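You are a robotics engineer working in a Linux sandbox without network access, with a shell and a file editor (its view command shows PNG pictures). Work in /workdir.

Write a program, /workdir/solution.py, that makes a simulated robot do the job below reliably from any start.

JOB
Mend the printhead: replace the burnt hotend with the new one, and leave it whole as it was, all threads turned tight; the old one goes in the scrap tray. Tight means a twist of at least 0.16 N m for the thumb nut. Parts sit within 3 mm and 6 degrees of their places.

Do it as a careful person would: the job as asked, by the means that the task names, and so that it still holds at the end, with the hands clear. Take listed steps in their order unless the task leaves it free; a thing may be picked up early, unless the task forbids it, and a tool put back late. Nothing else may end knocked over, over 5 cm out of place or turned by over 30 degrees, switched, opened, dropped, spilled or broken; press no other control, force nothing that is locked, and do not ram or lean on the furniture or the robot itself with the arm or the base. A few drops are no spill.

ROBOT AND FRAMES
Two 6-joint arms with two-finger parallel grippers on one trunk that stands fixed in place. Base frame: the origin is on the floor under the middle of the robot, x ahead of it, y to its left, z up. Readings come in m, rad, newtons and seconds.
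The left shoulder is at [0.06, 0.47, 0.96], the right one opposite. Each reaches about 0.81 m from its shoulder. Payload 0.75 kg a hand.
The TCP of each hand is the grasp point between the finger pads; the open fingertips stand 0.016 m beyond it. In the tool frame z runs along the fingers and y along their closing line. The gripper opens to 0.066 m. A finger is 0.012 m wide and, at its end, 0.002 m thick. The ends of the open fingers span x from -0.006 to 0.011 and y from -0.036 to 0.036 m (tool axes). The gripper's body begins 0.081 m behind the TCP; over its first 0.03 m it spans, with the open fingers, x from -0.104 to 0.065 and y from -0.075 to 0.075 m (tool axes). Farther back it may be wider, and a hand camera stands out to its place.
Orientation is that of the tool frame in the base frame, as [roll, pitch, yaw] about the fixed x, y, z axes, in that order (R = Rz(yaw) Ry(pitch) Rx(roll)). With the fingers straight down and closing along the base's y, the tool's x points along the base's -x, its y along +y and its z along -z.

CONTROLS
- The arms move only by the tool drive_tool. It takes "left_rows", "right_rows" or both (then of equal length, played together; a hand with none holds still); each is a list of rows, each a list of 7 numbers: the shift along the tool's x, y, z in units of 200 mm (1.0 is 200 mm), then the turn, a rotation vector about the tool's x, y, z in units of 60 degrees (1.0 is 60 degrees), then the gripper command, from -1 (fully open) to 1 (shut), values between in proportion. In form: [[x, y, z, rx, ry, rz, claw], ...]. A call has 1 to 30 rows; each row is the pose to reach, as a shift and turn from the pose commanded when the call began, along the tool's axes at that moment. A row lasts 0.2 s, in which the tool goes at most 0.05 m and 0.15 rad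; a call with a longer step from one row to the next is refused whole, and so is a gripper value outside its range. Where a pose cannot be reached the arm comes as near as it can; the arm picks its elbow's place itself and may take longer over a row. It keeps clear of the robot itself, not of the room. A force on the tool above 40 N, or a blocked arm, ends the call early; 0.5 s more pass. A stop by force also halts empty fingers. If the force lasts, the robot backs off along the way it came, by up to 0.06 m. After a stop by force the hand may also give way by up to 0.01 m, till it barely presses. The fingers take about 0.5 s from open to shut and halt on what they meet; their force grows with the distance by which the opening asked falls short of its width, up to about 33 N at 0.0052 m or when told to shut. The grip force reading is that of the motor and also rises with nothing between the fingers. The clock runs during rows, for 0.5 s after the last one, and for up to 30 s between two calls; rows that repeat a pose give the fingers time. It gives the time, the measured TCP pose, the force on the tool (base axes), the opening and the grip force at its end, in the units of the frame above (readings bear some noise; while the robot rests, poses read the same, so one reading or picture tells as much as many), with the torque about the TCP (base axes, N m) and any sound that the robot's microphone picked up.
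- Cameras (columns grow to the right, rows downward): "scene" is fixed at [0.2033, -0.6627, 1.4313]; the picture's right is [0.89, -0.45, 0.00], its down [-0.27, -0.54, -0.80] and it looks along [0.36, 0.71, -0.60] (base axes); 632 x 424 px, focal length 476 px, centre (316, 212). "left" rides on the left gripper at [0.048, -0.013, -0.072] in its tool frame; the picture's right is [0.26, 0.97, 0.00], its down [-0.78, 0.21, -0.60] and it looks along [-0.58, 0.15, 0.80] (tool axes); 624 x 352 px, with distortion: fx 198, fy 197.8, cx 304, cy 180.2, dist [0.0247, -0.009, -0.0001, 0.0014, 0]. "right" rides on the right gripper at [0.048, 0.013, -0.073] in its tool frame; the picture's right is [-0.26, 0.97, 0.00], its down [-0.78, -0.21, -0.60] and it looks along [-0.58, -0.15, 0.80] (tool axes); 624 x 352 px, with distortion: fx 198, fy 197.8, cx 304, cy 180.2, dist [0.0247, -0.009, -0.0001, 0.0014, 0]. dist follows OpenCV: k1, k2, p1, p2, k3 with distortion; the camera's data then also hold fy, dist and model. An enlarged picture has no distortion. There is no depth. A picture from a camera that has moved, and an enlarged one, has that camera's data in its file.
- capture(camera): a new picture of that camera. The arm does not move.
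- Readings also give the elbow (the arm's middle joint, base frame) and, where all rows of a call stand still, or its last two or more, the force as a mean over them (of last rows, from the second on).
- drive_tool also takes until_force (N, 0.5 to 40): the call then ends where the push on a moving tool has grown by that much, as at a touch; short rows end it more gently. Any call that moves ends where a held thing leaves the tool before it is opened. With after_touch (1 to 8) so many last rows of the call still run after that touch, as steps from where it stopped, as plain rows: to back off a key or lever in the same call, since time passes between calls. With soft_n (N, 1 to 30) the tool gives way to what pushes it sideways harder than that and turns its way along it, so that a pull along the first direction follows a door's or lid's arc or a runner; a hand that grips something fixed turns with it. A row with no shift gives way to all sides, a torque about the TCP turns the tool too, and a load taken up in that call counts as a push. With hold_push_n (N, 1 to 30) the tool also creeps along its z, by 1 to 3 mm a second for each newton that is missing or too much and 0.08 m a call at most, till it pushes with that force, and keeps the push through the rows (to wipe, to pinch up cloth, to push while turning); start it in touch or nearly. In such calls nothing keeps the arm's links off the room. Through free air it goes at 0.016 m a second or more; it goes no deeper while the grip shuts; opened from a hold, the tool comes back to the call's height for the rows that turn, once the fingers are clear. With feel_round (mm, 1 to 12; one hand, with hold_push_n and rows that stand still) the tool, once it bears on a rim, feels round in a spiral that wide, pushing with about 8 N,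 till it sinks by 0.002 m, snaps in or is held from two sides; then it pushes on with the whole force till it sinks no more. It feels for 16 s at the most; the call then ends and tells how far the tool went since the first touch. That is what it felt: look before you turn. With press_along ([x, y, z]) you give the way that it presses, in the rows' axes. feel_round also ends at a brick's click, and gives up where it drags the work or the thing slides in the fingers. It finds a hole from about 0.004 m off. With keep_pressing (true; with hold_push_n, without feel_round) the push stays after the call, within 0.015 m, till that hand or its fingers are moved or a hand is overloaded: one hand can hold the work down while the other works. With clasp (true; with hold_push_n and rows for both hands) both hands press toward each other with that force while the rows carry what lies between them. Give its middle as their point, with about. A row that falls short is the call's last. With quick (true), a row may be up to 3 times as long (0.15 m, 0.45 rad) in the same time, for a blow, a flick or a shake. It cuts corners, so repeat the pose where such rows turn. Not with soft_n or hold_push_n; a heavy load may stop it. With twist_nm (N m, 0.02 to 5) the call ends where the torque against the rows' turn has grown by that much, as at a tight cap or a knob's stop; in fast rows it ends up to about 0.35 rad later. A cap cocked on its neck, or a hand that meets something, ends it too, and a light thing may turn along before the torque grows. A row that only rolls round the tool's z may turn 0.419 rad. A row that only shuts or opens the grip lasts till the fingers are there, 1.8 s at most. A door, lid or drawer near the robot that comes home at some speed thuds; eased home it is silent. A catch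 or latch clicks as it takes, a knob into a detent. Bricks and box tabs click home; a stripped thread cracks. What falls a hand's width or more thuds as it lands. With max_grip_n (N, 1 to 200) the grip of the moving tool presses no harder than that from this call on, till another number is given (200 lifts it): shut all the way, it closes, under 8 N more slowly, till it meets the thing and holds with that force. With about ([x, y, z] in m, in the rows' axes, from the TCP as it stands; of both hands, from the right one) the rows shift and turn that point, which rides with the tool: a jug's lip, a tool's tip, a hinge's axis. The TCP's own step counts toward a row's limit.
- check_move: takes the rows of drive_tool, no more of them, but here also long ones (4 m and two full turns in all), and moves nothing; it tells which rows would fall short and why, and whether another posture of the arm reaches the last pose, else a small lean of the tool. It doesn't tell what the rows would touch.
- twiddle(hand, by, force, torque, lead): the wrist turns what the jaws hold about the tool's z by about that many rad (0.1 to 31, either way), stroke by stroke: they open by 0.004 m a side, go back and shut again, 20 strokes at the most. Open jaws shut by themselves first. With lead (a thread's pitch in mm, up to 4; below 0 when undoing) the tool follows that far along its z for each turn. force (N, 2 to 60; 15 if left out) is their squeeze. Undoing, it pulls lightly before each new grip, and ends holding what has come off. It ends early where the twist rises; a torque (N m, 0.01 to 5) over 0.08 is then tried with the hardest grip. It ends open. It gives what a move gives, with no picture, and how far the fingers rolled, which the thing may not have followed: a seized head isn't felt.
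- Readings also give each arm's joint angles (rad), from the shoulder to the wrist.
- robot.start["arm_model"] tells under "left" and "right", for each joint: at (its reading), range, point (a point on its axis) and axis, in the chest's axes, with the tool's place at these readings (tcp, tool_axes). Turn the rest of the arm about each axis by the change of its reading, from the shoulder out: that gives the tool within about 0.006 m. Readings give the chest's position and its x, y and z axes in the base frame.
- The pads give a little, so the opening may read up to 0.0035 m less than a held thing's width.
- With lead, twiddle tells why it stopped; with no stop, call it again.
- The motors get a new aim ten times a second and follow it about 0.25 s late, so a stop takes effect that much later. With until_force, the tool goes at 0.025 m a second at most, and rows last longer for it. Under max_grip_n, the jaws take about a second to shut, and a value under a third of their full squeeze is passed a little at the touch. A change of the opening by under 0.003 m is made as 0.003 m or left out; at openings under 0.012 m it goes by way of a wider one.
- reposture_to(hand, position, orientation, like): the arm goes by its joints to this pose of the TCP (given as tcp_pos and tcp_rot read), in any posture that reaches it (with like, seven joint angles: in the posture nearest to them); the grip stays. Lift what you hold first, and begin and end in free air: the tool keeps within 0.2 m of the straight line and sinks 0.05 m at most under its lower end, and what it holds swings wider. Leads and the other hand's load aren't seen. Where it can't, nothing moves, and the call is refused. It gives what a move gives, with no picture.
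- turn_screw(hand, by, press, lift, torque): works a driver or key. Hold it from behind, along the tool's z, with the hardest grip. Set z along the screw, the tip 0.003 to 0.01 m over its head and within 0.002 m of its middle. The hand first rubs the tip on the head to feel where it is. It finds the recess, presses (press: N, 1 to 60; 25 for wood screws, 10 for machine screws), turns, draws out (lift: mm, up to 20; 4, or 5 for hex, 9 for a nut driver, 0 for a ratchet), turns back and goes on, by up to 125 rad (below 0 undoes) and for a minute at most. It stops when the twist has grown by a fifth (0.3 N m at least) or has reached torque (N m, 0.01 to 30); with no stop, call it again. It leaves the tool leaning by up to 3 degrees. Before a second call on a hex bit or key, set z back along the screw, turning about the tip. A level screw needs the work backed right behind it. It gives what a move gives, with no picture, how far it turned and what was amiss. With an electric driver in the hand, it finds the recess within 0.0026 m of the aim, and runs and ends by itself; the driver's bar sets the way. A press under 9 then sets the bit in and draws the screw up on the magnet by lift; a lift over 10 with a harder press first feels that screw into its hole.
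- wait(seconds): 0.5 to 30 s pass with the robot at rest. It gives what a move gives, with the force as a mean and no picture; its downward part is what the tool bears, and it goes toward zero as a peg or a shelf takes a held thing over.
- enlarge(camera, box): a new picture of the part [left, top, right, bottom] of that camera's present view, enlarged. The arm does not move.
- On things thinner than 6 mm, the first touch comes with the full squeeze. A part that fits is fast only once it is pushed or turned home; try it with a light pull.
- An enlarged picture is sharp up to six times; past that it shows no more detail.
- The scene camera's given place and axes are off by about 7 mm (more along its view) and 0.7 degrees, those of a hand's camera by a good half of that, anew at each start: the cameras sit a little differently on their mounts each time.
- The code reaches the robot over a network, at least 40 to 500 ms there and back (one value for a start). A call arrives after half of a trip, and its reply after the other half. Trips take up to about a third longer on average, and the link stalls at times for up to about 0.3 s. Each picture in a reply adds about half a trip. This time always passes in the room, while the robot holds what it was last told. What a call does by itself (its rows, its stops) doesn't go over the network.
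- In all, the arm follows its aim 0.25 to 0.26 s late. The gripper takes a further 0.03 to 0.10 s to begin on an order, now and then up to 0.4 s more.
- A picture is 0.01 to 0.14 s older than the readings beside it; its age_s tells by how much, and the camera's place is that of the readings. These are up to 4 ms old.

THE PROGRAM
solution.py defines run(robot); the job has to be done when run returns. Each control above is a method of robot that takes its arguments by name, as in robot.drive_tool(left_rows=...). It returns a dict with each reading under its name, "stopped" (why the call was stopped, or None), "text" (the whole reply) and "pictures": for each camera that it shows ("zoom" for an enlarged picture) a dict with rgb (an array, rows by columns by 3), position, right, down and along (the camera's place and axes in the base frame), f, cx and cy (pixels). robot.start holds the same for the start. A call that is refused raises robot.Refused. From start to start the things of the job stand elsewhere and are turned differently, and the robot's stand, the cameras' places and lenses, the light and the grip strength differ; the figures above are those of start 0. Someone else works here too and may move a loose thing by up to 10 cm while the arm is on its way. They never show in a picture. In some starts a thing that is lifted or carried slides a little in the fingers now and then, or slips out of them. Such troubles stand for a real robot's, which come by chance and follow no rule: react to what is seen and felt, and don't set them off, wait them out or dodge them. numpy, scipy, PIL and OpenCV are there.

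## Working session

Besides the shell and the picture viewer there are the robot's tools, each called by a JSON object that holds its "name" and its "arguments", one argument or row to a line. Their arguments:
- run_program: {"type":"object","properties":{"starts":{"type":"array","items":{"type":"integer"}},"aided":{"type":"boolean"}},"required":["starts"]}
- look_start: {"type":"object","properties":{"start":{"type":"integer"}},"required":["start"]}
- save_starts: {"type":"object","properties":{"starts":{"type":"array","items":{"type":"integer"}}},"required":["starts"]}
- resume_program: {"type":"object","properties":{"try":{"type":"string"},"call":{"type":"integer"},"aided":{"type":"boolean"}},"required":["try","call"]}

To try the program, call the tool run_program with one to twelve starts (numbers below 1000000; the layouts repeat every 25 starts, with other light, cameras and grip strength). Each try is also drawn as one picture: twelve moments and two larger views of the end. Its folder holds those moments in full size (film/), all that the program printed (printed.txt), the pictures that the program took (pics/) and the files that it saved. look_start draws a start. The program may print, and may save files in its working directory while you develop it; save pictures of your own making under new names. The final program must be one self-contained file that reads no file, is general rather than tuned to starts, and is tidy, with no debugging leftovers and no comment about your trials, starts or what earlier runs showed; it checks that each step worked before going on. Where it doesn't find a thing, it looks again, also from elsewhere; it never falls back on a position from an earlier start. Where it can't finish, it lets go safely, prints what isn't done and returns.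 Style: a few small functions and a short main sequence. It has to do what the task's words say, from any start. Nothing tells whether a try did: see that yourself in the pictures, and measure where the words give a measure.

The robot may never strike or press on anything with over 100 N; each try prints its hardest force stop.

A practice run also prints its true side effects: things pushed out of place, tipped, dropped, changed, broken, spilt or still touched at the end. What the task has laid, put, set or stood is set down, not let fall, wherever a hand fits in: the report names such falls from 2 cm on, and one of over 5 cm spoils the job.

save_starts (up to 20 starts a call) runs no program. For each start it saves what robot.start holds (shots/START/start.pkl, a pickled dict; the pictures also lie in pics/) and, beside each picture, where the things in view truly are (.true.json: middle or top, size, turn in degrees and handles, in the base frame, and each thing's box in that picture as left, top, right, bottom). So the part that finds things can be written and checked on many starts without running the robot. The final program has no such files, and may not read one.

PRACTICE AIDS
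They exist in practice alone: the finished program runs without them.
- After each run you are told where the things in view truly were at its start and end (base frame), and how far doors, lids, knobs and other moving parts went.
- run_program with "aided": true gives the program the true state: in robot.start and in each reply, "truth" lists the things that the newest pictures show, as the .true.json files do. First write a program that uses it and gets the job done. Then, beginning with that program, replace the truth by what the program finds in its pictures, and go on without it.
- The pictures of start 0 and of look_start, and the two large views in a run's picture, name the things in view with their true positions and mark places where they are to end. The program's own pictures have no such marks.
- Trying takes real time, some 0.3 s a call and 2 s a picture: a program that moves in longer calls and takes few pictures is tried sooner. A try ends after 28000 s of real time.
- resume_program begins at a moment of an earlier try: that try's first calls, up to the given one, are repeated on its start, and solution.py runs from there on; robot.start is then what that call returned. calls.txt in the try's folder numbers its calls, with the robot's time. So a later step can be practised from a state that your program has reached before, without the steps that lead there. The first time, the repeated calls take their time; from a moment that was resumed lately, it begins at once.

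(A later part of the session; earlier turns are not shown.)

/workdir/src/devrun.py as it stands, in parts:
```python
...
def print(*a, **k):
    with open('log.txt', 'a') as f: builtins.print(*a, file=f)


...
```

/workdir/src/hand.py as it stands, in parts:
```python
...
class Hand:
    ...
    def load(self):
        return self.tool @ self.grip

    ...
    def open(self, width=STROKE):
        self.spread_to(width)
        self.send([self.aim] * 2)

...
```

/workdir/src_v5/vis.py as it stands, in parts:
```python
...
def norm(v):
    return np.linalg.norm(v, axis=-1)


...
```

```bash
cd /workdir && cat src/bench.py src/parts.py
```

```text
# ---------------------------------------------------------------- what stands on the bench

class Mat:
    """The outline of the blue mat, as far as pictures have shown it."""

    def __init__(self):
        self.rim = np.zeros((0, 2), np.float32)

    def add(self, hand, picture, others):
        blue = max(picture.patches(COLOURS['blue'], others), key=len, default=[])
        if len(blue) > 1500:
            points = hand.on_plane(picture, blue, MAT_TOP)[:, :2]
            points = points[norm(points - hand.camera[:2, 3]) < 0.3] / MM
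            if len(points) > 1500:
                self.rim = cv2.convexHull(np.vstack([self.rim, points]).astype(np.float32))[:, 0]

    def depth(self, p):
        """How far inside the mat a place is; below 0 if outside."""
        return cv2.pointPolygonTest(self.rim, (p[0] / MM, p[1] / MM), True) * MM if len(self.rim) else -1

    def level(self, p):
        return MAT_TOP if self.depth(p) > 0 else BENCH


class Bench:
    """The things of the job, and how the hands' cameras find and follow them."""

    LIMITS = np.array([(0.39, -0.55), (0.76, 0.62)])
    LOOKOUTS = {'left': [(0.53, 0.36), (0.44, 0.4), (0.5, 0.55), (0.55, 0.08), (0.44, 0.1)],
                'right': [(0.6, -0.3), (0.5, -0.02), (0.44, -0.25)]}
    GOOD = 0.7                                          # share of a thing's edges that a picture has to show

    def __init__(self, robot):
        self.belief, self.mat = Belief(), Mat()
        self.left, self.right = Hand(robot, 'left', self.belief), Hand(robot, 'right', self.belief)
        self.stand = Thing('stand', STAND, 'red', (53, 0, 56))
        self.tray = Thing('scrap tray', TRAY, 'red', (0, 0, 18), 2)
        self.nuts = [Thing('thumb nut', NUT, 'yellow', (0, 0, 9), 0, (*at, 75), 24, (0, 0, 4), 84, 180) for at in STUDS]
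        self.guard = Thing('fan guard', GUARD, 'yellow', (0, 0, 7), 4, (0, 0, 67), 54, (0, 0, 2), 84, 100)
        self.fan = Thing('fan', FAN, 'dull', (0, 0, 10), 4, (0, 0, 52), 50, (0, 0, 5), 84, 100)
        self.clamp = Thing('clamp plate', CLAMP, 'orange', (0, 0, 7), 4, (0, 0, 44), 54, (0, 0, 2), 84, 100)
        self.duct = Thing('air duct', DUCT, 'teal', (0, 0, 22), 2, (-39, 0, 20), 52, (0, 0, 20), 27, 180)
        self.old, self.new = (Thing(name, HOTEND, 'dull', (-6, 0, 16), 1, (0, 0, 20), 24, (3.5, 0, 18), 32, 45)
                              for name in ('burnt hotend', 'new hotend'))
        self.covers = [*self.nuts, self.guard, self.fan, self.clamp, self.duct]
        for part in [*self.covers, self.old]:
            part.on_stand = part.home
        self.things = [self.stand, self.tray, *self.covers, self.old, self.new]

    def carrier(self, thing):
        return thing if thing.on_stand is None else self.stand

    def where(self, thing):
        return self.belief[thing] if thing.on_stand is None else self.belief[self.stand] @ thing.on_stand

    def group(self, thing):
        riders = [t for t in self.things if thing is self.stand and t.on_stand is not None]
        return [(thing.model, pose())] + [(t.model, t.on_stand) for t in riders]

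    def standing(self, *but):
        """Models and poses of what is known to stand on the bench."""
        return [(t.model, self.where(t)) for t in self.things
                if self.carrier(t).known and t not in but and self.carrier(t) not in but]

    def hiding(self, hand, *but):
        """What may hide a thing from this hand's camera."""
        others = self.standing(*but)
        if self.stand in but and any(self.astray(t) for t in self.things):
            others.append((HEAP, self.belief[self.stand]))
        return hand.in_front() + [(model, inv(hand.camera) @ T, 0.8 * MM) for model, T in others]

    def astray(self, part):
        """Whether a part was lost sight of over the stand."""
        lost = part.seat and not part.known and part.on_stand is None and part not in (self.left.held, self.right.held)
        return lost and part in self.belief.value and norm((self.belief[part] - self.belief[self.stand])[:2, 3]) < 0.08

    def note(self, thing, T, shift, turn, level=True):
        """Enter a thing as lying at about this pose; if it lies level, its height and tilt are sure."""
        sure = np.array([shift, shift, 0.15]), np.array([0.05, 0.05, turn])
        self.belief.set(thing, T, spread(*sure) if level else spread(shift, turn))
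        thing.known, thing.on_stand = True, None

    def lose(self, thing, T):
        """Enter a thing as no longer known; it was last at about T."""
        self.note(thing, T, 30, 10)
        thing.known = False

    def nudged(self, thing, shift=0.7, turn=0.5):
        self.belief.loosen(self.carrier(thing), spread(np.array([shift, shift, 0]), np.array([0, 0, turn])))

    # ------------------------------------------------------------ looking

    def match(self, hand, picture, thing, start=None):
        """Fit the thing to the picture and, if it fits, learn from that."""
        T = self.belief[thing]
        effects, prior = hand.effects(T, thing), inv(hand.camera) @ T
        view = self.group(thing), prior, self.belief.link(effects)[1], self.hiding(hand, thing)
        T, cov, match = picture.locate(*view, start=start)
        if match > self.GOOD:
            self.belief.learn(effects, gap(prior, T), cov)
        return match > self.GOOD

    def look(self, hand, thing):
        """Refine a thing's pose from a close picture, and give that. If the thing is not there, it is lost."""
        thing = self.carrier(thing)
        picture = hand.photo(np.vstack([apply(self.belief[thing] @ A, m.corners) for m, A in self.group(thing)]))
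        for shift in (3, 8, 0):
            if self.match(hand, picture, thing):
                return picture
            self.nudged(thing, shift, shift)
        thing.known = False
        raise Trouble(f'the {thing.name} is not where it was')

    def revisit(self, hand, thing, distance, turn=0.0):
        """Go and look at a thing from this distance."""
        self.face(hand, apply(self.belief[thing], (0, 0, thing.height / 2)), distance, turn)
        return self.look(hand, thing)

    def inspect(self, hand, picture, part, near, cov):
        """A part's pose on the stand, sought about the given one; None if it is not there."""
        stand = inv(hand.camera) @ self.belief[self.stand]
        R = both(stand[:3, :3])
        T, _, match = picture.locate([(part.model, pose())], stand @ near, R @ cov @ R.T, self.hiding(hand, part))
        return inv(stand) @ T if match > self.GOOD else None

    def best_of(self, hand, picture, thing, guesses, cov):
        """The best match to the picture, and its pose, from rough guesses of a thing's pose in the room."""
        to_camera, group, others = inv(hand.camera), self.group(thing), self.hiding(hand, thing)
        R = both(to_camera[:3, :3])
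        cov = R @ cov @ R.T
        hits = [(*hit, to_camera @ T) for T in guesses for hit in picture.search(group, to_camera @ T, cov, others, 2400, 2)]
        best = 0, None
        for _, hit, guess in sorted(hits, key=lambda h: -h[0])[:8]:
            T, _, match = picture.fit(group, hit, guess, cov, others)
            whole = np.all(np.abs(picture.project(apply(T, thing.model.corners)) / picture.size - 0.5) < 0.52)
            if whole and match > best[0] and len(picture.showing(group, T, others)[0]) > len(picture.showing(group, T, ())[0]) / 2:
                best = match, hand.camera @ T
        return best

    def tumbles(self, hand, picture, thing, spot):
        """Poses, tilted any way, in which the thing would look like the patch of its colour at this spot."""
        seen = apply(inv(hand.camera), spot)
        patches = [px for px in picture.patches(COLOURS[thing.colour], self.hiding(hand, thing)) if len(px) > 300]
        if not patches:
            return []
        px = min(patches, key=lambda px: norm(px.mean(0) - picture.project(seen)))
        spin = 180 / thing.turns if thing.turns else 0
        angles = np.random.default_rng(0).uniform((-180, 0, -spin), (180, thing.tumble, spin), (3000, 3))
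        turns = Rotation.from_euler('ZYZ', angles, degrees=True)
        places, misfit = picture.likenesses(thing.model, px, hand.camera[:3, :3].T @ turns.as_matrix(), seen[2])
        places = apply(hand.camera, places)
        foot = places[:, 2] + (turns.as_matrix()[:, 2] @ thing.model.corners.T).min(1) - self.mat.level(spot)
        picks = []
        for k in np.argsort(misfit + np.maximum(np.abs(foot - 5 * MM) - 15 * MM, 0))[:600]:
            if len(picks) < 16 and all((turns[k] * turns[j].inv()).magnitude() > 20 * DEG for j in picks):
                picks.append(k)
        return [pose(places[k], turns[k].as_matrix()) for k in picks]

    def recognise(self, hand, thing, spot):
        """Try whether the patch of colour at this spot belongs to the thing, standing or tumbled."""
        reach = 1.2 * thing.radius + norm(thing.patch[:2]) * MM
        picture = hand.photo(spot + reach * np.vstack([np.eye(3), -np.eye(3)]) * (1, 1, 0.5))
        last = self.belief.value.get(thing, pose())
        half = 180 / thing.turns if thing.turns else 1
        guesses = [planar(*spot, yaw_of(last) + a) @ pose(-np.array(thing.patch) * MM) for a in np.arange(-half, half, 15) * DEG]
        cov = spread(np.array([5, 5, 6]), np.array([2.5, 2.5, 8 if thing.turns else 0.1]))
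        match, T = self.best_of(hand, picture, thing, guesses, cov)
        if thing.tumble and thing in self.belief.value and match < 0.95:
            tumbled = self.best_of(hand, picture, thing, self.tumbles(hand, picture, thing, spot), spread(np.array([3, 3, 6]), 6))
            if tumbled[0] > match + 0.03:
                match, T = tumbled[0], thing.alike(tumbled[1], last)
        if match < 0.8:
            return False
        if thing.model is NUT:                          # turned over, it shows the same edges and its collar too
            over = self.best_of(hand, picture, thing, [T @ pose((0, 0, 16 * MM), rot((np.pi, 0, 0)))], spread(1, 2))
            T = thing.alike(over[1], last) if T[2, 2] > 0.8 and over[0] > match - 0.12 else T
        level = not thing.tumble or T[2, 2] > np.cos(5 * DEG) and T[2, 3] < MAT_TOP + 12 * MM
        self.note(thing, planar(*T[:2, 3], self.mat.level(T[:2, 3]), yaw_of(T)) if level else T, 30, 10, level)
        thing.known = self.match(hand, picture, thing, inv(hand.camera) @ T)
        return thing.known

    def survey(self, hand, thing):
        """Spots on the bench that have the thing's colour and could be it."""
        picture, others, spots = hand.photo(), self.hiding(hand, thing), []
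        self.mat.add(hand, picture, others)
        for px in picture.patches(COLOURS[thing.colour], others):
            spot = hand.on_plane(picture, px.mean(0), BENCH + thing.patch[2] * MM)
            spot = hand.on_plane(picture, px.mean(0), self.mat.level(spot) + thing.patch[2] * MM)
            size = np.sqrt(len(px)) * apply(inv(hand.camera), spot)[2] / picture.f[0]
            inside = np.all((spot[:2] > self.LIMITS[0] - 0.02) & (spot[:2] < self.LIMITS[1]))
            if inside and 0.01 < size < 3 * thing.radius:
                spots.append(spot)
        return spots

    def find(self, hand, thing, first=0):
        """Search for a thing, first where it was last, then all over this hand's part of the bench."""
        places = [self.belief[thing][:2, 3]] if thing in self.belief.value else []
        places += self.LOOKOUTS[hand.side][first:] + self.LOOKOUTS[hand.side][:first]
        for turn in (0, 0.8, -0.8):
            for place in places:
                if self.face(hand, np.r_[place, BENCH], 0.32, turn):
                    for spot in sorted(self.survey(hand, thing), key=lambda p: norm(p[:2] - places[0]))[:4]:
                        if self.recognise(hand, thing, spot):
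                            return
        raise Trouble(f'the {thing.name} is nowhere to be seen')

    # ------------------------------------------------------------ free ways and places

    def travel(self, hand, T):
        """Go to T, or to a safe height over it, clear of what stands in the way. A load is lifted first."""
        things = np.vstack([np.zeros((1, 3))] + [apply(A, model.points[::5]) for model, A in self.standing()])
        solids = hand.shape(pose()) + ([(hand.held.model, hand.grip)] if hand.held else [])
        own = np.vstack([apply(A, model.points[::8]) for model, A in solids])

        def dodge(A):
            X = apply(A, own)
            tops = things[:, 2] - 2 * np.maximum(0, cdist(X[:, :2], things[:, :2]) - 0.015)
            return raised(A, max(0, (np.maximum(tops.max(1), MAT_TOP) + 10 * MM - X[:, 2]).max()))

        start = hand.tool
        way = [moved(start, gap(start, T) * t) for t in np.linspace(0, 1, 9 if hand.held else 1)]
        up = raised(start, max(dodge(A)[2, 3] for A in way) - start[2, 3])
        lift = up[2, 3] > start[2, 3] + 2 * MM and hand.joints_for(up) is not None
        hand.move(*[up][:int(lift)], dodge(T), pace=0.02 if hand.held else 0.035, dodge=dodge)

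    def face(self, hand, point, distance, turn=0.0):
        """Take the hand to where its camera has a free view of the point. False if there is no such place."""
        way = np.subtract(point, hand.chain.point[0])
        for tilt in np.arange(0, 60, 10) * DEG:
            R = pointing(np.arctan2(way[1], way[0]) + turn, tilt)
            T = pose(point - R @ (hand.given_mount[:3, 3] + np.array([-0.2, 0, 0.98]) * distance), R)
            if hand.reaches(T):
                self.travel(hand, T)
                return True
        return False

    def fits(self, hand, tool, thing, margin, *but):
        """Whether the hand, opened for the thing, can stand at this pose."""
        shape = hand.shape(tool, span(thing))
        palm, *tips = (apply(T, model.corners)[:, 2].min() for model, T in shape)
        return (palm > MAT_TOP + 6 * MM and min(tips) > self.mat.level(tool[:2, 3]) - 2.5 * MM
                and hand.reaches(tool) and hand.reaches(raised(tool, 0.04))
                and not touching(shape, self.standing(self.carrier(thing), *but), margin))

    def free_places(self, thing, near, attitudes):
        """Level, free places for the thing near the left arm, the nearest first."""
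        low, high = self.LIMITS + np.array([[1], [-1]]) * (thing.radius + 0.03)
        grid = np.mgrid[low[0]:high[0]:0.01, low[1]:high[1]:0.01].reshape(2, -1).T
        for p in grid[np.argsort(norm(grid - near))]:
            if norm(p - self.left.chain.point[0][:2]) < 0.61 and abs(self.mat.depth(p)) > thing.radius + 0.012:
                for R in attitudes:
                    T = pose((*p, self.mat.level(p) - (thing.model.corners @ R[2]).min()), R)
                    if not touching([(thing.model, T)], self.standing(thing), 22 * MM):
                        yield T


# ---------------------------------------------------------------- the things of the job

BENCH = 0.74                                    # height of the bench top
MAT_TOP = BENCH + 8 * MM
STUDS = [(20, 20), (-20, -20)]                  # on the stand, mm; x runs from the duct to the extruder
HOLES = STUDS + [(20, -20), (-20, 20)]
TIP = 16 * MM                                   # the fingertips stand this far beyond the TCP
PAD = 3 * MM                                    # and their middle this far along the tool's x
PITCH, THREAD = 0.8 * MM, 4.8 * MM              # of the studs; a nut is free this far over its seat
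SWING = 2.8                                     # on a nut, the wrist rolls from this angle to its opposite
TWIST = 0.27                                    # N m read at the wrist, friction included, for a tight nut
RAKE = 30 * MM                                  # how far a thing is dragged at a time
HANDOVER = np.array([0.46, 0.06])               # both hands reach the bench about here
ANY_WAY = rot(np.outer(np.arange(0, 360, 20) * DEG, (0, 0, 1)))


def finger(side):
    blade = [(x, side * y, z) for z, xs, ys in [(16, (-1.85, 8.1), (0, 1.65)), (-39, (-21.55, 18.9), (5.4, 26.15))]
             for x in xs for y in ys]
    model = Model([np.array(blade)], shades=[slab(56, 26, 1, -66, -33, (0, side * 18), n=2)])
    model.crease[:] = False
    model.length *= model.points[:, 2] > -0.024
    return model


def plate(width, height, *loops):
    holes = [circle(2.75, height, at, 12) for at in HOLES]
    return Model([slab(width, width, 5.1, 0, height)], holes + [circle(r, z, n=40) for r, z in loops])


def bracket(u, v):
    """The two walls, each with a lead-in, of one corner of the hotend's cradle."""
    section = [(0, 20), (3.1, 20), (0, 30), (1.1, 32), (3.1, 32)]
    return [np.array([(u * a, v * (12.4 + d), z) for a in (9, 17.5) for d, z in section]),
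            np.array([(u * (14.4 + d), v * b, z) for b in (8.5, 12.4) for d, z in section])]


def lying(solid):
    """Lays a solid of the hotend along its axis."""
    return solid[:, [2, 0, 1]] + (0, 0, 12)


FINGERS = {side: finger(side) for side in (1, -1)}
STAND = Model(
    [slab(159.8, 99.9, 8.1, 4.5, 18, (10, 0), top=4), slab(135.5, 67.3, 4.7, 18, 20, (12, 0)),
     slab(42, 42, 5.2, 20, 46.2, (53, 0), n=2)]
    + [slab(41.7, 12.6, 3.5, 46.2, 56.2, (53, v), top=2, n=3) for v in (14.5, -14.5)]
    + [rod(r, z0, z1, at, 12) for at in STUDS for r, z0, z1 in [(4.8, 20, 44), (2.5, 44, 84)]]
    + [rod(3, 20, 26.8, (-39, v), 12) for v in (19.75, -19.75)]
    + [wall for u in (1, -1) for v in (1, -1) for wall in bracket(u, v)],
    [circle(3.2, 56.2, (53 + u, v), 10) for u in (16.1, -16.1) for v in (16.1, -16.1)])
NUT = Model([rod(12, 3, 13), rod(6, 0, 3, n=16)], [circle(2.75, 13, n=12)], pitch=1.0, rough=0.45)
GUARD = plate(54, 8, (21.9, 8))
FAN = plate(49.9, 15, (8.9, 14.2))
CLAMP = plate(53.9, 8, (10.45, 8))
DUCT = Model([slab(17.7, 51.9, 2.6, 24.1, 31, top=2.1, n=3)]
             + [slab(18, 12.5, 0.05, 0, 23.5, (0, v), n=2) for v in (19.65, -19.65)])
HOTEND = Model(
    [lying(slab(23.4, 23.4, 0.05, u - 0.95, u + 0.95, n=2)) for u in np.arange(-3, 4) * 4.33]
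    + [lying(rod(r, u0, u1, n=16)) for r, u0, u1 in [(7, 14, 17), (5, 17, 22), (7, 22, 26), (2.6, -20, -14)]]
    + [lying(slab(19.8, 20, 1.1, -30.9, -20, n=2))], shades=[lying(rod(4, -40, 14, n=8))])
TRAY = Model([slab(106, 96, 9.6, 3, 30)], [outline(100, 90, 6.6, 30)], hollow=True,
             shades=[slab(*size, 1, 0, 30, side * np.array(at), n=2)
                     for side in (1, -1) for size, at in [((3, 96), (51.5, 0)), ((106, 3), (0, 46.5))]])
HEAP = Model([slab(80, 60, 1, 20, 88, (-10, 0), n=2)])          # where the parts lie on the stand
PALM = Model([slab(170, 150, 20, -130, -81, (-20, 0), n=3), slab(34, 60, 5, -100, -60, (48, 0), n=2)], pitch=2.5)

COLOURS = {                                     # from a pixel's share of white, and whether it stands out
    'red': lambda r, g, b, odd: (r > 2.8 * g) & (r > 2.4 * b) & (r > 0.15),
    'orange': lambda r, g, b, odd: (r > 1.8 * b) & (g > 1.2 * b) & (r > 0.25) & (g < 0.65 * r),
    'yellow': lambda r, g, b, odd: (r > 1.8 * b) & (g > 1.2 * b) & (r > 0.25) & (g > 0.65 * r),
    'teal': lambda r, g, b, odd: (g > 1.9 * r) & (g > 0.87 * b) & (g > 0.15),
    'blue': lambda r, g, b, odd: (b > 1.45 * r) & (b > 1.15 * g) & (b > 0.2),
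    'dull': lambda r, g, b, odd: odd & (b < 1.45 * r) & (r < 1.8 * b) & (r < 0.6),
}


@dataclass(eq=False)
class Thing:
    name: str
    model: Model
    colour: str                 # of the patch by which it is spotted
    patch: tuple                # middle of that patch, mm
    turns: int = 1              # how many times it looks the same in a full turn; 0 if round
    seat: tuple = None          # its place on the stand, mm
    width: float = 0            # between the fingers, mm
    hold: tuple = None          # where the fingertips go, mm
    rise: float = 0             # height over the bench, mm, at which its foot is free of the stand's guides
    tumble: float = 0           # up to this tilt, in degrees, it can be told how it lies
    on_stand: np.ndarray = None     # its pose on the stand while it is there
    known: bool = False         # whether its pose on the bench is known

    @property
    def home(self):
        return pose(np.array(self.seat) * MM)

    @property
    def height(self):
        return self.model.corners[:, 2].max()

    @property
    def radius(self):
        return norm(self.model.corners[:, :2]).max()

    def alike(self, T, last):
        """Of the poses that look like T, the nearest to the last one; if round, the one with x uppermost."""
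        count = self.turns or 72
        poses = [T @ planar(0, 0, 0, 2 * np.pi * k / count) for k in range(count)]
        return max(poses, key=lambda A: np.sum(A[:3, :3] * last[:3, :3]) if self.turns else A[2, 0])
```

```bash
cd /workdir && cat src/devrun.py r.sh b.sh tmp/mock.py tmp/st.py tmp/sub.py
```

```text
import os, pickle, sys, time, traceback
np.set_printoptions(precision=2, suppress=True, linewidth=200)
FITS = []
import builtins
def print(*a, **k):
    with open('log.txt', 'a') as f: builtins.print(*a, file=f)


class Spy:
    def __init__(s, robot, n=0):
        s.r, s.n, s.start, s.Refused, s.truth, s.log = robot, n, robot.start, robot.Refused, robot.start.get('truth'), []

    time = 0

    def __getattr__(s, name):
        if name.startswith('__'): raise AttributeError(name)
        def call(**k):
            s.n += 1
            r = getattr(s.r, name)(**k)
            s.truth = r.get('truth') or s.truth; s.time = r.get('time') or s.time
            for p in r.get('pictures', {}).values(): p['call'] = s.n
            s.log.append((s.n, name, k, {a: b for a, b in r.items() if a != 'pictures'}))
            if name != 'enlarge': s.last = r
            odd = [l for l in r['text'].split('\n') if not l.startswith(('time', 'left_', 'right_', 'chest', 'left joints', 'right joints', 'pictures', 'truth'))]
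            odd = [l for l in odd if not l.startswith('stops so far')]
            if name != 'enlarge' and odd: print('  #', s.n, odd)
            return r
        return call


_pi = Picture.__init__
def _init(self, data):
    _pi(self, data); self.call = data.get('call', 0); self.data = {k: v for k, v in data.items() if k != 'rgb'}
Picture.__init__ = _init
NAMES = {id(v): k for k, v in list(globals().items()) if isinstance(v, Model)}
NAMES.update({id(v): f'F{k}' for k, v in FINGERS.items()})
_loc = Picture.locate
def _locate(self, group, prior, cov, others=(), **k):
    T, c, m = _loc(self, group, prior, cov, others, **k)
    FITS.append(dict(call=self.call, data=self.data, group=[(NAMES[id(a)], A) for a, A in group], prior=prior, cov=cov, T=T, post=c, match=m,
                     others=[(NAMES[id(a)], A, g) for a, A, g in others]))
    return T, c, m
Picture.locate = _locate


def dump(spy):
    pickle.dump(FITS, open('fits.pkl', 'wb')); pickle.dump(spy.log, open('log.pkl', 'wb'))


class Pk(pickle.Pickler):
    def persistent_id(s, o):
        if isinstance(o, Model): return NAMES[id(o)]
        if isinstance(o, Spy): return 'spy'
        if isinstance(o, type) and o.__module__ == __name__: return o.__name__
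        return None


def checkpoint(state, spy, tag):
    with open(f'state_{tag}.pkl', 'wb') as f: Pk(f).dump((spy.n, state))
    print(f'== checkpoint {tag} call {spy.n} time {spy.time} cpu {time.process_time():.0f}', time.strftime('%T'))


def restore(path, spy):
    class Up(pickle.Unpickler):
        def persistent_load(s, k):
            return spy if k == 'spy' else FINGERS[int(k[1:])] if k in ('F1', 'F-1') else globals()[k]
    spy.n, state = Up(open(path, 'rb')).load()
    return state


def err(hand, T):
    d = gap(T, hand.tool)
    return np.r_[d[:3] * 1000, d[3:] / DEG]


def run(robot):
    spy = Spy(robot)
    try: main(spy)
    except Exception as e:
        print(traceback.format_exc()); builtins.print('CRASH', spy.n, repr(e))
    finally: dump(spy)


def truth(robot, name):
    return [t for t in robot.truth or [] if name.split()[-1] in t['name'] and (name.split()[-1] not in ('fan', 'hotend') or t['name'].endswith(name))]


def report(robot, bench, thing):
    T = bench.where(thing)
    c = apply(T, (0.01 * (thing is bench.stand), 0, thing.height / 2))
    ts = sorted(truth(robot, thing.name), key=lambda t: norm(np.array(t.get('centre', t.get('top'))) - c))
    print('   ', thing.name, 'at', c * 1000, round(yaw_of(T) / DEG, 1), '| true', *[(t.get('centre', t.get('top')), t['yaw'], t.get('tilt')) for t in ts[:1]])


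_match = Bench.match
def _m(self, hand, picture, thing, start=None):
    ok = _match(self, hand, picture, thing, start); f = FITS[-1]
    d = gap(f['prior'], f['T']); R = hand.camera[:3, :3]
    print(f"  match {hand.robot.n} {thing.name} {f['match']:.2f}", R @ d[:3] * 1000, R @ d[3:] / DEG, f'f={picture.f[0]:.0f}')
    return ok
Bench.match = _m
_cl = Hand.check_load
def _c(self):
    g = self.grip; ok = _cl(self); d = gap(g, self.grip)
    print(f"  load {self.robot.n} {self.held.name} {max(f['match'] for f in FITS[-3:] if f['call'] == self.robot.n):.2f}", d[:3] * 1000, d[3:] / DEG, 'open', self.opening)
    return ok
Hand.check_load = _c
_sv = Bench.survey
def _s(self, hand, thing):
    spots = _sv(self, hand, thing); print('  survey', hand.robot.n, thing.name, [(p * 1000).round() for p in spots]); return spots
Bench.survey = _s
SHOTS = []


def shoot(hand, points, tag):
    pic = hand.photo(points)
    SHOTS.append(dict(tag=tag, call=pic.call, data=pic.data, camera=hand.camera, tool=hand.tool, opening=hand.opening, mount=hand.belief[hand.mount], truth=hand.robot.truth))
    pickle.dump(SHOTS, open('shots.pkl', 'wb'))
    return pic


def refresh(bench, robot):
    for t, f in zip(bench.things, Bench(Dummy(robot)).things):
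        for k in ('model', 'colour', 'patch', 'turns', 'seat', 'width', 'hold', 'rise', 'tumble'): setattr(t, k, getattr(f, k))


class Dummy:
    def __init__(s, robot): s.start = pickle.load(open('/workdir/shots/0/start.pkl', 'rb'))


def traced(name):
    f = globals()[name]
    def g(bench, hand, *a, **k):
        print(f'> {name} call {hand.robot.n} t={hand.robot.time}', hand.side, *[x.name for x in a if isinstance(x, Thing)])
        r = f(bench, hand, *a, **k)
        if name == 'sight': print('    on stand', gap(hand.held.home, inv(bench.belief[bench.stand]) @ hand.load) * [1e3, 1e3, 1e3, 1 / DEG, 1 / DEG, 1 / DEG], 'F', hand.reply[hand.side + '_wrist_force'])
        if name == 'wring': print('    wring', r, [(l[3]['left_wrist_torque'][2]) for l in hand.robot.log[-13:] if l[1] == 'drive_tool'])
        return r
    globals()[name] = g
for _n in ('pick_up', 'rake', 'set_down', 'sight', 'wring', 'do_up', 'undo', 'seat', 'recover'): traced(_n)
_in = Bench.inspect
def _i(self, hand, picture, part, near, cov):
    r = _in(self, hand, picture, part, near, cov)
    print(f"  inspect {hand.robot.n} {part.name} {FITS[-1]['match']:.2f}", None if r is None else gap(part.home, r) * [1e3, 1e3, 1e3, 1 / DEG, 1 / DEG, 1 / DEG]); return r
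Bench.inspect = _i
_rc = Bench.recognise
def _r(self, hand, thing, spot):
    r = _rc(self, hand, thing, spot); print('  recognise', hand.robot.n, thing.name, (spot * 1000).round(), r, r and round(np.arccos(min(1, self.belief[thing][2, 2])) / DEG), [(t.get('centre'), t.get('tilt')) for t in truth(hand.robot, thing.name)]); return r
Bench.recognise = _r


def main(robot):
    if RESUME:
        bench, first = restore(RESUME, robot); refresh(bench, robot)
    else:
        bench, first = Bench(robot), 0
    for k, (step, *args) in list(enumerate(plan(bench)))[first:LAST]:
        print(f'=== {k} {step.__name__}', *[a.name for a in args])
        attempt(bench, step, *args)
        for a in args: report(robot, bench, a)
        checkpoint((bench, k + 1), robot, k + 1)
    for hand in (bench.left, bench.right): let_go(bench, hand)
    builtins.print('DONE', robot.n, robot.time)


_fo = Hand.follow
def _f(self, joints, free=True):
    q0, sag, play = self.q.copy(), self.sag.copy(), self.play.copy()
    _fo(self, joints, free)
    d = gap(self.chain.forward(joints[-1])[0] @ pose((0, 0, TIP)), self.chain.forward(self.q)[0] @ pose((0, 0, TIP)))
    with open('moves.txt', 'a') as f:
        builtins.print(self.robot.n, self.side[0], len(joints), int(free), 'go', np.round((joints[-1] - q0) * 1e3).astype(int), 'short', np.round((joints[-1] - self.q) * 1e3).astype(int),
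                       'mm', (d[:3] * 1e3).round(1), 'sag', np.round(sag * 1e3).astype(int), 'play', np.round(play * 1e3).astype(int), file=f)
Hand.follow = _f


_dip = Hand.dip
def _d(self, T, point, depth):
    def land():
        step, J = self.steps_to(T, point); m = apply(self.tool, point) - apply(T, point)
        return (m - J[:, 1] * m[2] / J[2, 1])[:2] * 1e3, m * 1e3
    a = land(); q0 = self.q.copy(); r = _dip(self, T, point, depth); b = land()
    print('  dip', self.robot.n, self.held.name, 'before', a[0], 'h', round(a[1][2], 1), 'after', b[0], b[1], 'dq', ((self.q - q0) * 1e3).round(1), 'excess', round((self.aim - self.q - self.sag - self.play)[1] * 1e3))
    return r
Hand.dip = _d


_jg = Hand.jiggle
def _j(self):
    a = self.tool; q0 = self.q.copy(); _jg(self)
    print('  jiggle', self.robot.n, self.held.name, gap(a, self.tool)[:3] * 1e3, 'dq', ((self.q - q0) * 1e3).round(1))
Hand.jiggle = _j
#!/bin/bash
# r.sh [state.pkl|-] [last]
cd /workdir; R=None; [ -n "$1" ] && [ "$1" != "-" ] && R="'/workdir/runs/$1'"; echo -e "\nRESUME, LAST = $R, ${2:-None}" > src/cfg.py; ./b.sh src/devrun.py src/cfg.py
#!/bin/bash
cd /workdir; cat src/vis.py src/est.py src/parts.py src/hand.py src/bench.py src/job.py "$@" > solution.py; python3 -c "import solution"
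"kinematic mock: perfect arms, truth instead of pictures"
import sys,pickle,json,glob,time
sys.path.insert(0,'/workdir/tmp')
from sf import S
globals().update({k:v for k,v in S.__dict__.items() if not k.startswith('__')})
def layout(n):
    out={}
    for f in glob.glob(f'/workdir/shots/{n}/pics/*.true.json'):
        j=json.load(open(f)); j=j['things'] if isinstance(j,dict) and 'things' in j else j
        for t in j: out[t['name']]=t
    return out
class Mock:
    Refused=KeyboardInterrupt
    def __init__(s,n):
        s.start=pickle.load(open(f'/workdir/shots/{n}/start.pkl','rb')); s.r=dict(s.start,text='',stopped=None); s.t=0; s.calls=0; s.hands={}; s.width=0;s.log=[]
    def drive_tool(s,left_rows=None,right_rows=None,**k):
        side='left' if left_rows else 'right'; rows=left_rows or right_rows; h=s.hands[side]
        assert len(rows)<=30
        q=h.aim.copy(); T=h.chain.forward(q)[0]
        ja=np.zeros(7); ja[h.chain.index]=q
        s.r=dict(s.r); s.r[side+'_tcp_pos']=T[:3,3]; s.r[side+'_tcp_rot']=Rotation.from_matrix(T[:3,:3]).as_euler('xyz'); s.r[side+'_joint angles']=ja
        s.r[side+'_opening']=max(s.width,(1-rows[-1][6])/2*0.066); s.t+=0.7+0.2*len(rows); s.calls+=1; s.r['time']=s.t
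        return s.r
Hand.SAG=np.zeros(6); Hand.PLAY=np.zeros(6)+1e-6
def setup(n):
    global t
    m=Mock(n); b=Bench(m); m.hands=dict(left=b.left,right=b.right)
    t=layout(n)
    return m,b,t
Bench.look=lambda *a:None
Hand.check_load=lambda *a:True
Hand.grips=lambda *a:True
Hand.calibrate=lambda *a:True
Bench.inspect=lambda s,h,pic,p,near,cov:near

Hand.dip=lambda s,T,p,d:s.move(raised(T,-4*MM)) or 0.004
def _p(s,f): s.snapped=True
Hand.press=_p
S.wring=lambda *a:True
S.do_up=lambda *a:None
def find(s,hand,thing,first=0):
    if thing not in s.belief.value:
        g=t[{'stand':'print head stand'}.get(thing.name,thing.name)]
        if thing is s.stand: s.note(thing,planar(*g['centre'][:2],BENCH,g['yaw']*DEG)@pose((-.01,0,0)),1,1)
        elif thing is s.tray: s.note(thing,planar(*g.get('centre',g.get('top'))[:2],MAT_TOP,g['yaw']*DEG),1,1)
        else: s.note(thing,planar(*g['centre'][:2],MAT_TOP,(g['yaw']-180)*DEG)@pose((.007,0,0)),1,1)
    s.face(hand,np.r_[s.belief[thing][:2,3],BENCH],.32)
    thing.known=True
Bench.find=find
_pu=S.pick_up
def pu(b,h,th,grip):
    if th.model is HOTEND and th.on_stand is None:
        z=grip[:3,2];note.append(f"{(b.where(th)[:2,3]*100).round()} {h.side[0]} tilt {np.arccos(-z[2])/DEG:.0f} az {(np.arctan2(-grip[0,1],grip[1,1])/DEG+180)%360:.0f}")
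    _pu(b,h,th,grip)
S.pick_up=pu
if __name__=='__main__':
  for n in map(int,sys.argv[1:]) if sys.argv[1:] else range(25):
    m,b,t=setup(n); t0=time.time();note=[]
    if any(k not in t for k in('print head stand','print head board','new hotend','scrap tray')): print(n,'no truth'); continue
    g=t['print head board'];b.mat.rim=(apply(planar(*g['centre'],g['yaw']*DEG),outline(540,300,1,0,n=2)*MM)[:,:2]/MM).astype(np.float32)
    try:
        for step,*a in plan(b):
            step(b,*a)
            if step is take_off: note.append(tuple((b.where(a[0])[:2,3]*100).round().astype(int).tolist()))
        print(n,np.round(b.where(b.stand)[:2,3],2),*note,round(m.t),m.calls,round(time.time()-t0,1))
    except Trouble as e: print(n,np.round(b.where(b.stand)[:2,3],2),*note,'TROUBLE',e,step.__name__,[x.name for x in a])
"load a dev state offline"
from sf import *
def state(run,k):
    class Up(pickle.Unpickler):
        def persistent_load(s,k): return None if k=='spy' else S.FINGERS[int(k[1:])] if k in('F1','F-1') else getattr(S,k)
    n,(b,_)=Up(open(rundir(run)+f'/state_{k}.pkl','rb')).load(); return b
def sub(f,*pairs):
    s=open(f'/workdir/src/{f}.py').read()
    for a,b in pairs:
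        assert a in s,(f,a)
        s=s.replace(a,b)
    open(f'/workdir/src/{f}.py','w').write(s)
def cut(f,a,b,new):
    s=open(f'/workdir/src/{f}.py').read()
    i=s.index(a);j=s.index(b,i+1) if b else len(s)
    open(f'/workdir/src/{f}.py','w').write(s[:i]+new+s[j:])
```

```bash
cd /workdir && cat tmp/q4.py; cat > tmp/q5.py <<'E'
import pickle,glob,numpy as np
rows=[]
for f in sorted(glob.glob('/workdir/runs/0[23]*/log.pkl')):
    try: L=pickle.load(open(f,'rb'))
    except Exception as e: continue
    for n,name,k,r in L:
        if name!='drive_tool': continue
        s='left' if 'left_rows' in k else 'right'
        q=r[s+'_joint angles']; F=np.linalg.norm(r[s+'_wrist_force'])
        rows.append((s=='left',q[1],q[3],F,bool(r['stopped']) and 'twist' not in str(r['stopped']) and 'torque' not in str(r['stopped']),f,n,str(r['stopped'])))
import collections
for left in (1,0):
  for lo in np.arange(0.35,1.3,0.05):
    a=[x for x in rows if x[0]==left and lo<=x[2]<lo+0.05]
    if a: F=np.array([x[3] for x in a]); print(left,round(lo,2),len(a),'F med %.0f p90 %.0f max %.0f'%(np.median(F),np.percentile(F,90),F.max()),'stops',sum(x[4] for x in a),'j2 %.2f'%np.median([x[1] for x in a]))
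print([(x[5][14:26],x[6],round(x[1],2),round(x[2],2),x[7][:40]) for x in rows if x[4]][:30])
E
python3 tmp/q5.py
```

```text
from mock import *
import mock
for n in range(25):
    m,b,t=setup(n)
    if any(k not in t for k in('print head stand','print head board','new hotend','scrap tray')): continue
    g=t['print head board'];b.mat.rim=(apply(planar(*g['centre'],g['yaw']*DEG),outline(540,300,1,0,n=2)*MM)[:,:2]/MM).astype(np.float32)
    b.find(b.left,b.stand); b.find(b.left,b.new); T=b.where(b.new); out=[]
    for sl in (15,30,37,45):
        Hand.SLACK=np.array([10,2,sl,60,14,20])*1e-2
        g=next((g for g in grasps(b.new,T) if b.fits(b.left,T@g,b.new,3*MM)),None)
        out.append(None if g is None else (round(np.arccos(-g[2,2])/DEG),*b.left.joints_for(T@g)[1:3].round(2).tolist()))
    print(n,round(norm((apply(T,(-.0085,0,0))-b.left.chain.point[0])[:2]),3),out)
1 0.4 5 F med 9 p90 11 max 12 stops 1 j2 1.14
1 0.45 17 F med 10 p90 16 max 19 stops 0 j2 1.17
1 0.5 98 F med 11 p90 18 max 22 stops 0 j2 1.16
1 0.55 131 F med 11 p90 19 max 27 stops 1 j2 1.14
1 0.6 76 F med 11 p90 18 max 35 stops 3 j2 1.13
1 0.65 115 F med 10 p90 18 max 29 stops 0 j2 1.10
1 0.7 167 F med 8 p90 18 max 31 stops 0 j2 1.10
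1 0.75 177 F med 6 p90 14 max 20 stops 0 j2 1.14
1 0.8 160 F med 8 p90 15 max 20 stops 0 j2 0.97
1 0.85 141 F med 6 p90 13 max 17 stops 1 j2 0.91
1 0.9 189 F med 7 p90 13 max 20 stops 0 j2 0.87
1 0.95 305 F med 6 p90 12 max 17 stops 2 j2 0.85
1 1.0 129 F med 6 p90 11 max 17 stops 1 j2 0.80
1 1.05 380 F med 6 p90 11 max 25 stops 1 j2 0.78
1 1.1 364 F med 5 p90 10 max 16 stops 2 j2 0.78
1 1.15 291 F med 5 p90 9 max 18 stops 2 j2 0.76
1 1.2 399 F med 5 p90 10 max 25 stops 1 j2 0.71
1 1.25 342 F med 4 p90 9 max 19 stops 1 j2 0.67
0 0.45 7 F med 11 p90 15 max 17 stops 0 j2 1.15
0 0.5 52 F med 10 p90 18 max 20 stops 0 j2 1.18
0 0.55 129 F med 9 p90 16 max 22 stops 0 j2 0.98
0 0.6 274 F med 5 p90 15 max 22 stops 0 j2 0.78
0 0.65 64 F med 10 p90 16 max 23 stops 0 j2 1.11
0 0.7 51 F med 9 p90 14 max 19 stops 0 j2 1.10
0 0.75 44 F med 6 p90 13 max 18 stops 0 j2 1.08
0 0.8 27 F med 10 p90 13 max 16 stops 0 j2 0.75
0 0.85 38 F med 7 p90 13 max 17 stops 0 j2 0.83
0 0.9 24 F med 10 p90 13 max 14 stops 0 j2 0.83
0 0.95 10 F med 8 p90 10 max 11 stops 0 j2 0.63
0 1.0 29 F med 5 p90 10 max 11 stops 0 j2 0.58
0 1.05 16 F med 5 p90 11 max 11 stops 0 j2 0.54
0 1.1 4 F med 6 p90 10 max 11 stops 0 j2 0.53
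0 1.15 5 F med 6 p90 9 max 9 stops 0 j2 0.82
0 1.2 23 F med 4 p90 10 max 10 stops 0 j2 0.52
0 1.25 3 F med 5 p90 7 max 8 stops 0 j2 0.81
[('021_start13/', 338, 0.58, 1.44, 'stopped in row 6 (left hand): the held t'), ('023_start4/l', 413, 0.47, 1.84, 'stopped in row 6 (left hand): the force '), ('023_start8/l', 490, 0.67, 1.33, 'stopped in row 6 (left hand): the held t'), ('024_start1/l', 471, 0.77, 1.13, 'stopped in row 3 (left hand): it sank an'), ('025_start2/l', 339, 0.58, 1.62, 'stopped in row 3 (left hand): it sank an'), ('025_start2/l', 389, 0.52, 1.63, 'stopped in row 3 (left hand): it sank an'), ('025_start2/l', 474, 0.44, 1.71, 'stopped in row 3 (left hand): it sank an'), ('025_start3/l', 257, 0.6, 1.6, 'stopped in row 3 (left hand): it sank an'), ('025_start3/l', 283, 0.53, 1.73, 'stopped in row 3 (left hand): it sank an'), ('025_start3/l', 308, 0.59, 1.6, 'stopped in row 3 (left hand): it sank an'), ('025_start3/l', 336, 0.55, 1.63, 'stopped in row 3 (left hand): it sank an'), ('025_start5/l', 268, 0.84, 1.13, 'stopped in row 3 (left hand): it sank an'), ('025_start5/l', 378, 0.82, 1.08, 'stopped in row 4 (left hand): the force '), ('025_start5/l', 402, 0.89, 0.89, 'stopped in row 3 (left hand): it sank an'), ('025_start5/l', 475, 0.69, 1.26, 'stopped in row 3 (left hand): it sank an'), ('025_start6/l', 275, 1.12, 0.42, 'stopped in row 4 (left hand): the force '), ('025_start6/l', 353, 0.52, 1.74, 'stopped in row 3 (left hand): it sank an'), ('025_start6/l', 384, 0.56, 1.65, 'stopped in row 3 (left hand): it sank an'), ('025_start6/l', 439, 0.52, 1.64, 'stopped in row 3 (left hand): it sank an'), ('025_start6/l', 464, 0.56, 1.51, 'stopped in row 3 (left hand): it sank an'), ('025_start6/l', 547, 0.45, 1.69, 'stopped in row 3 (left hand): it sank an'), ('025_start7/l',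 458, 0.82, 1.02, 'stopped in row 6 (left hand): the held t'), ('025_start7/l', 502, 0.78, 0.97, 'stopped in row 5 (left hand): the held t'), ('025_start7/l', 543, 0.8, 0.97, 'stopped in row 4 (left hand): the held t'), ('025_start8/l', 305, 0.72, 1.38, 'stopped in row 3 (left hand): it sank an'), ('025_start8/l', 334, 0.75, 1.17, 'stopped in row 3 (left hand): it sank an'), ('025_start8/l', 410, 0.74, 1.17, 'stopped in row 3 (left hand): it sank an'), ('025_start9/l', 359, 0.64, 1.5, 'stopped in row 3 (left hand): it sank an'), ('025_start9/l', 387, 0.64, 1.48, 'stopped in row 3 (left hand): the force '), ('025_start9/l', 422, 0.39, 1.85, 'stopped in row 8 (left hand): the force ')]
```

```bash
cd /workdir && cat src/est.py; python3 - <<'E'
import pickle
s=pickle.load(open('/workdir/shots/0/start.pkl','rb'))
for j in s['arm_model']['left']['joints'] if 'joints' in s['arm_model']['left'] else s['arm_model']['left'].items(): print(j)
E
ls runs | tail -15; tail -40 runs/030_start6/log.txt | cut -c1-220
```

```text
# ---------------------------------------------------------------- where things are

def spread(shift, turn):
    """Covariance of a pose from standard deviations in mm and degrees, one value or three of each."""
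    return np.diag(np.r_[np.ones(3) * shift * MM, np.ones(3) * turn * DEG] ** 2)


def both(R):
    return np.kron(np.eye(2), R)


def lever(r):
    """Carries a small shift and turn over to a point r away."""
    L = np.eye(6)
    L[:3, 3:] = np.cross(r, np.eye(3))
    return L


class Belief:
    """One Kalman filter over the arms' joint errors, the camera mounts and the poses of things."""

    def __init__(self):
        self.value, self.slot, self.cov = {}, {}, np.zeros((0, 0))

    def __getitem__(self, key):
        return self.value[key]

    def set(self, key, value, cov):
        if key not in self.slot:
            self.slot[key] = slice(len(self.cov), len(self.cov) + 6)
            self.cov = np.pad(self.cov, (0, 6))
        self.value[key] = value
        self.fade(key, np.zeros(6), cov)

    def fade(self, key, keep, cov):
        s = self.slot[key]
        self.cov[s] *= keep[:, None]
        self.cov[:, s] *= keep
        self.cov[s, s] += cov

    def loosen(self, key, cov):
        self.fade(key, np.ones(6), cov)

    def link(self, effects):
        """Sensitivity matrix and covariance of a pose that depends on the given entries."""
        A = np.zeros((6, len(self.cov)))
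        for key, effect in effects.items():
            A[:, self.slot[key]] = effect
        return A, A @ self.cov @ A.T + spread(0.02, 0.01)

    def learn(self, effects, change, after):
        A, before = self.link(effects)
        K = self.cov @ A.T @ np.linalg.inv(before)
        self.cov -= K @ (before - after) @ K.T
        self.cov = (self.cov + self.cov.T) / 2
        for key, s in self.slot.items():
            v, d = self.value[key], K[s] @ change
            self.value[key] = moved(v, d) if v.ndim == 2 else v + d


class Chain:
    """Kinematics of one arm."""

    def __init__(self, model, chest):
        i = [k for k, (low, high) in enumerate(model['range']) if high > low]
        self.index = i
        self.q0, self.limits = np.array(model['at'])[i], np.array(model['range'])[i]
        self.point = np.array(model['point'])[i] + chest
        self.axis = np.array(model['axis'])[i] / norm(np.array(model['axis'])[i])[:, None]
        self.tool = pose(np.add(model['tcp'], chest), Rotation.from_matrix(np.transpose(model['tool_axes'])).as_matrix())

    def forward(self, q):
        """Tool pose and Jacobian."""
        M, points, axes = np.eye(4), [], []
        for p, a, R in zip(self.point, self.axis, rot(self.axis * (q - self.q0)[:, None])):
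            points.append(apply(M, p))
            axes.append(M[:3, :3] @ a)
            M = M @ pose(p - R @ p, R)
        T = M @ self.tool
        return T, np.c_[np.cross(axes, T[:3, 3] - points), axes].T

    def inverse(self, T, q):
        """Joints near q that give pose T, or None."""
        for _ in range(40):
            F, J = self.forward(q)
            e = gap(F, T)
            if norm(e) < 1e-6:
                return q
            step = np.linalg.solve(J.T @ J + 1e-6 * np.eye(6), J.T @ e)
            q = q + step * min(1, 0.4 / np.abs(step).max())
        return None
('at', [-0.07051, -0.28815, 0.00017, 2.0279, -0.00035, 1.41092, -0.06929])
('range', [[-3.05433, 3.05433], [-1.81514, 1.22173], [0.0, 0.0], [0.03491, 3.10669], [-3.05433, 3.05433], [-1.8326, 2.19911], [-3.05433, 3.05433]])
('point', [[0.06, 0.47, -0.048], [0.06, 0.47, 0.0], [0.06, 0.47, 0.0], [0.0319, 0.468, 0.3046], [0.2286, 0.4819, 0.2709], [0.3269, 0.4889, 0.2541], [0.326, 0.4888, 0.1494]])
('axis', [[0.0, 0.0, -1.0], [-0.0705, 0.9975, 0.0], [0.0, 0.0, 0.0], [-0.0705, 0.9975, 0.0], [-0.9833, -0.0695, 0.1681], [-0.0705, 0.9975, 0.0003], [0.0091, 0.0004, 1.0]])
('slides', [False, False, False, False, False, False, False])
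('tcp', [0.3252, 0.4888, 0.0544])
('tool_axes', [[-1.0, -0.002, 0.0083], [-0.002, 1.0, -0.0003], [-0.0083, -0.0004, -1.0]])
028_start11
028_start6
028_start8
028_start9
029_start10
029_start12
029_start13
029_start14
029_start15
029_start16
029_start6
029_start7
029_start8
029_start9
030_start6
> recover call 276 t=597.6 right
Traceback (most recent call last):
  File "solution.py", line 1714, in run
    try: main(spy)
         ~~~~^^^^^
  File "solution.py", line 1795, in main
    attempt(bench, step, *args)
    ~~~~~~~^^^^^^^^^^^^^^^^^^^^
  File "solution.py", line 1595, in attempt
    return step(bench, *args)
  File "solution.py", line 1566, in put_on
    bring_near(bench, part)
    ~~~~~~~~~~^^^^^^^^^^^^^
  File "solution.py", line 1364, in bring_near
    rake(bench, hand, thing, None if far else bench.belief[bench.stand][:3, 3])
    ~~~~^^^^^^^^^^^^^^^^^^^^^^^^^^^^^^^^^^^^^^^^^^^^^^^^^^^^^^^^^^^^^^^^^^^^^^^
  File "solution.py", line 1771, in g
    r = f(bench, hand, *a, **k)
  File "solution.py", line 1286, in rake
    bench.travel(hand, touch(tilt, 30 * MM))
    ~~~~~~~~~~~~^^^^^^^^^^^^^^^^^^^^^^^^^^^^
  File "solution.py", line 1080, in travel
    hand.move(*[up][:int(lift)], dodge(T), pace=0.02 if hand.held else 0.035, dodge=dodge)
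    ~~~~~~~~~^^^^^^^^^^^^^^^^^^^^^^^^^^^^^^^^^^^^^^^^^^^^^^^^^^^^^^^^^^^^^^^^^^^^^^^^^^^^^
  File "solution.py", line 703, in move
    self.follow(joints, free)
    ~~~~~~~~~~~^^^^^^^^^^^^^^
  File "solution.py", line 1805, in _f
    _fo(self, joints, free)
    ~~~^^^^^^^^^^^^^^^^^^^^
  File "solution.py", line 681, in follow
    self.send(aims + [aims[-1]] * 2 + [joints[-1] + self.sag])
    ~~~~~~~~~^^^^^^^^^^^^^^^^^^^^^^^^^^^^^^^^^^^^^^^^^^^^^^^^^
  File "solution.py", line 649, in send
    self.drive(rows, **options)
    ~~~~~~~~~~^^^^^^^^^^^^^^^^^
  File "solution.py", line 660, in drive
    raise Stopped(stopped)
<run_path>.Stopped: out of reach
```

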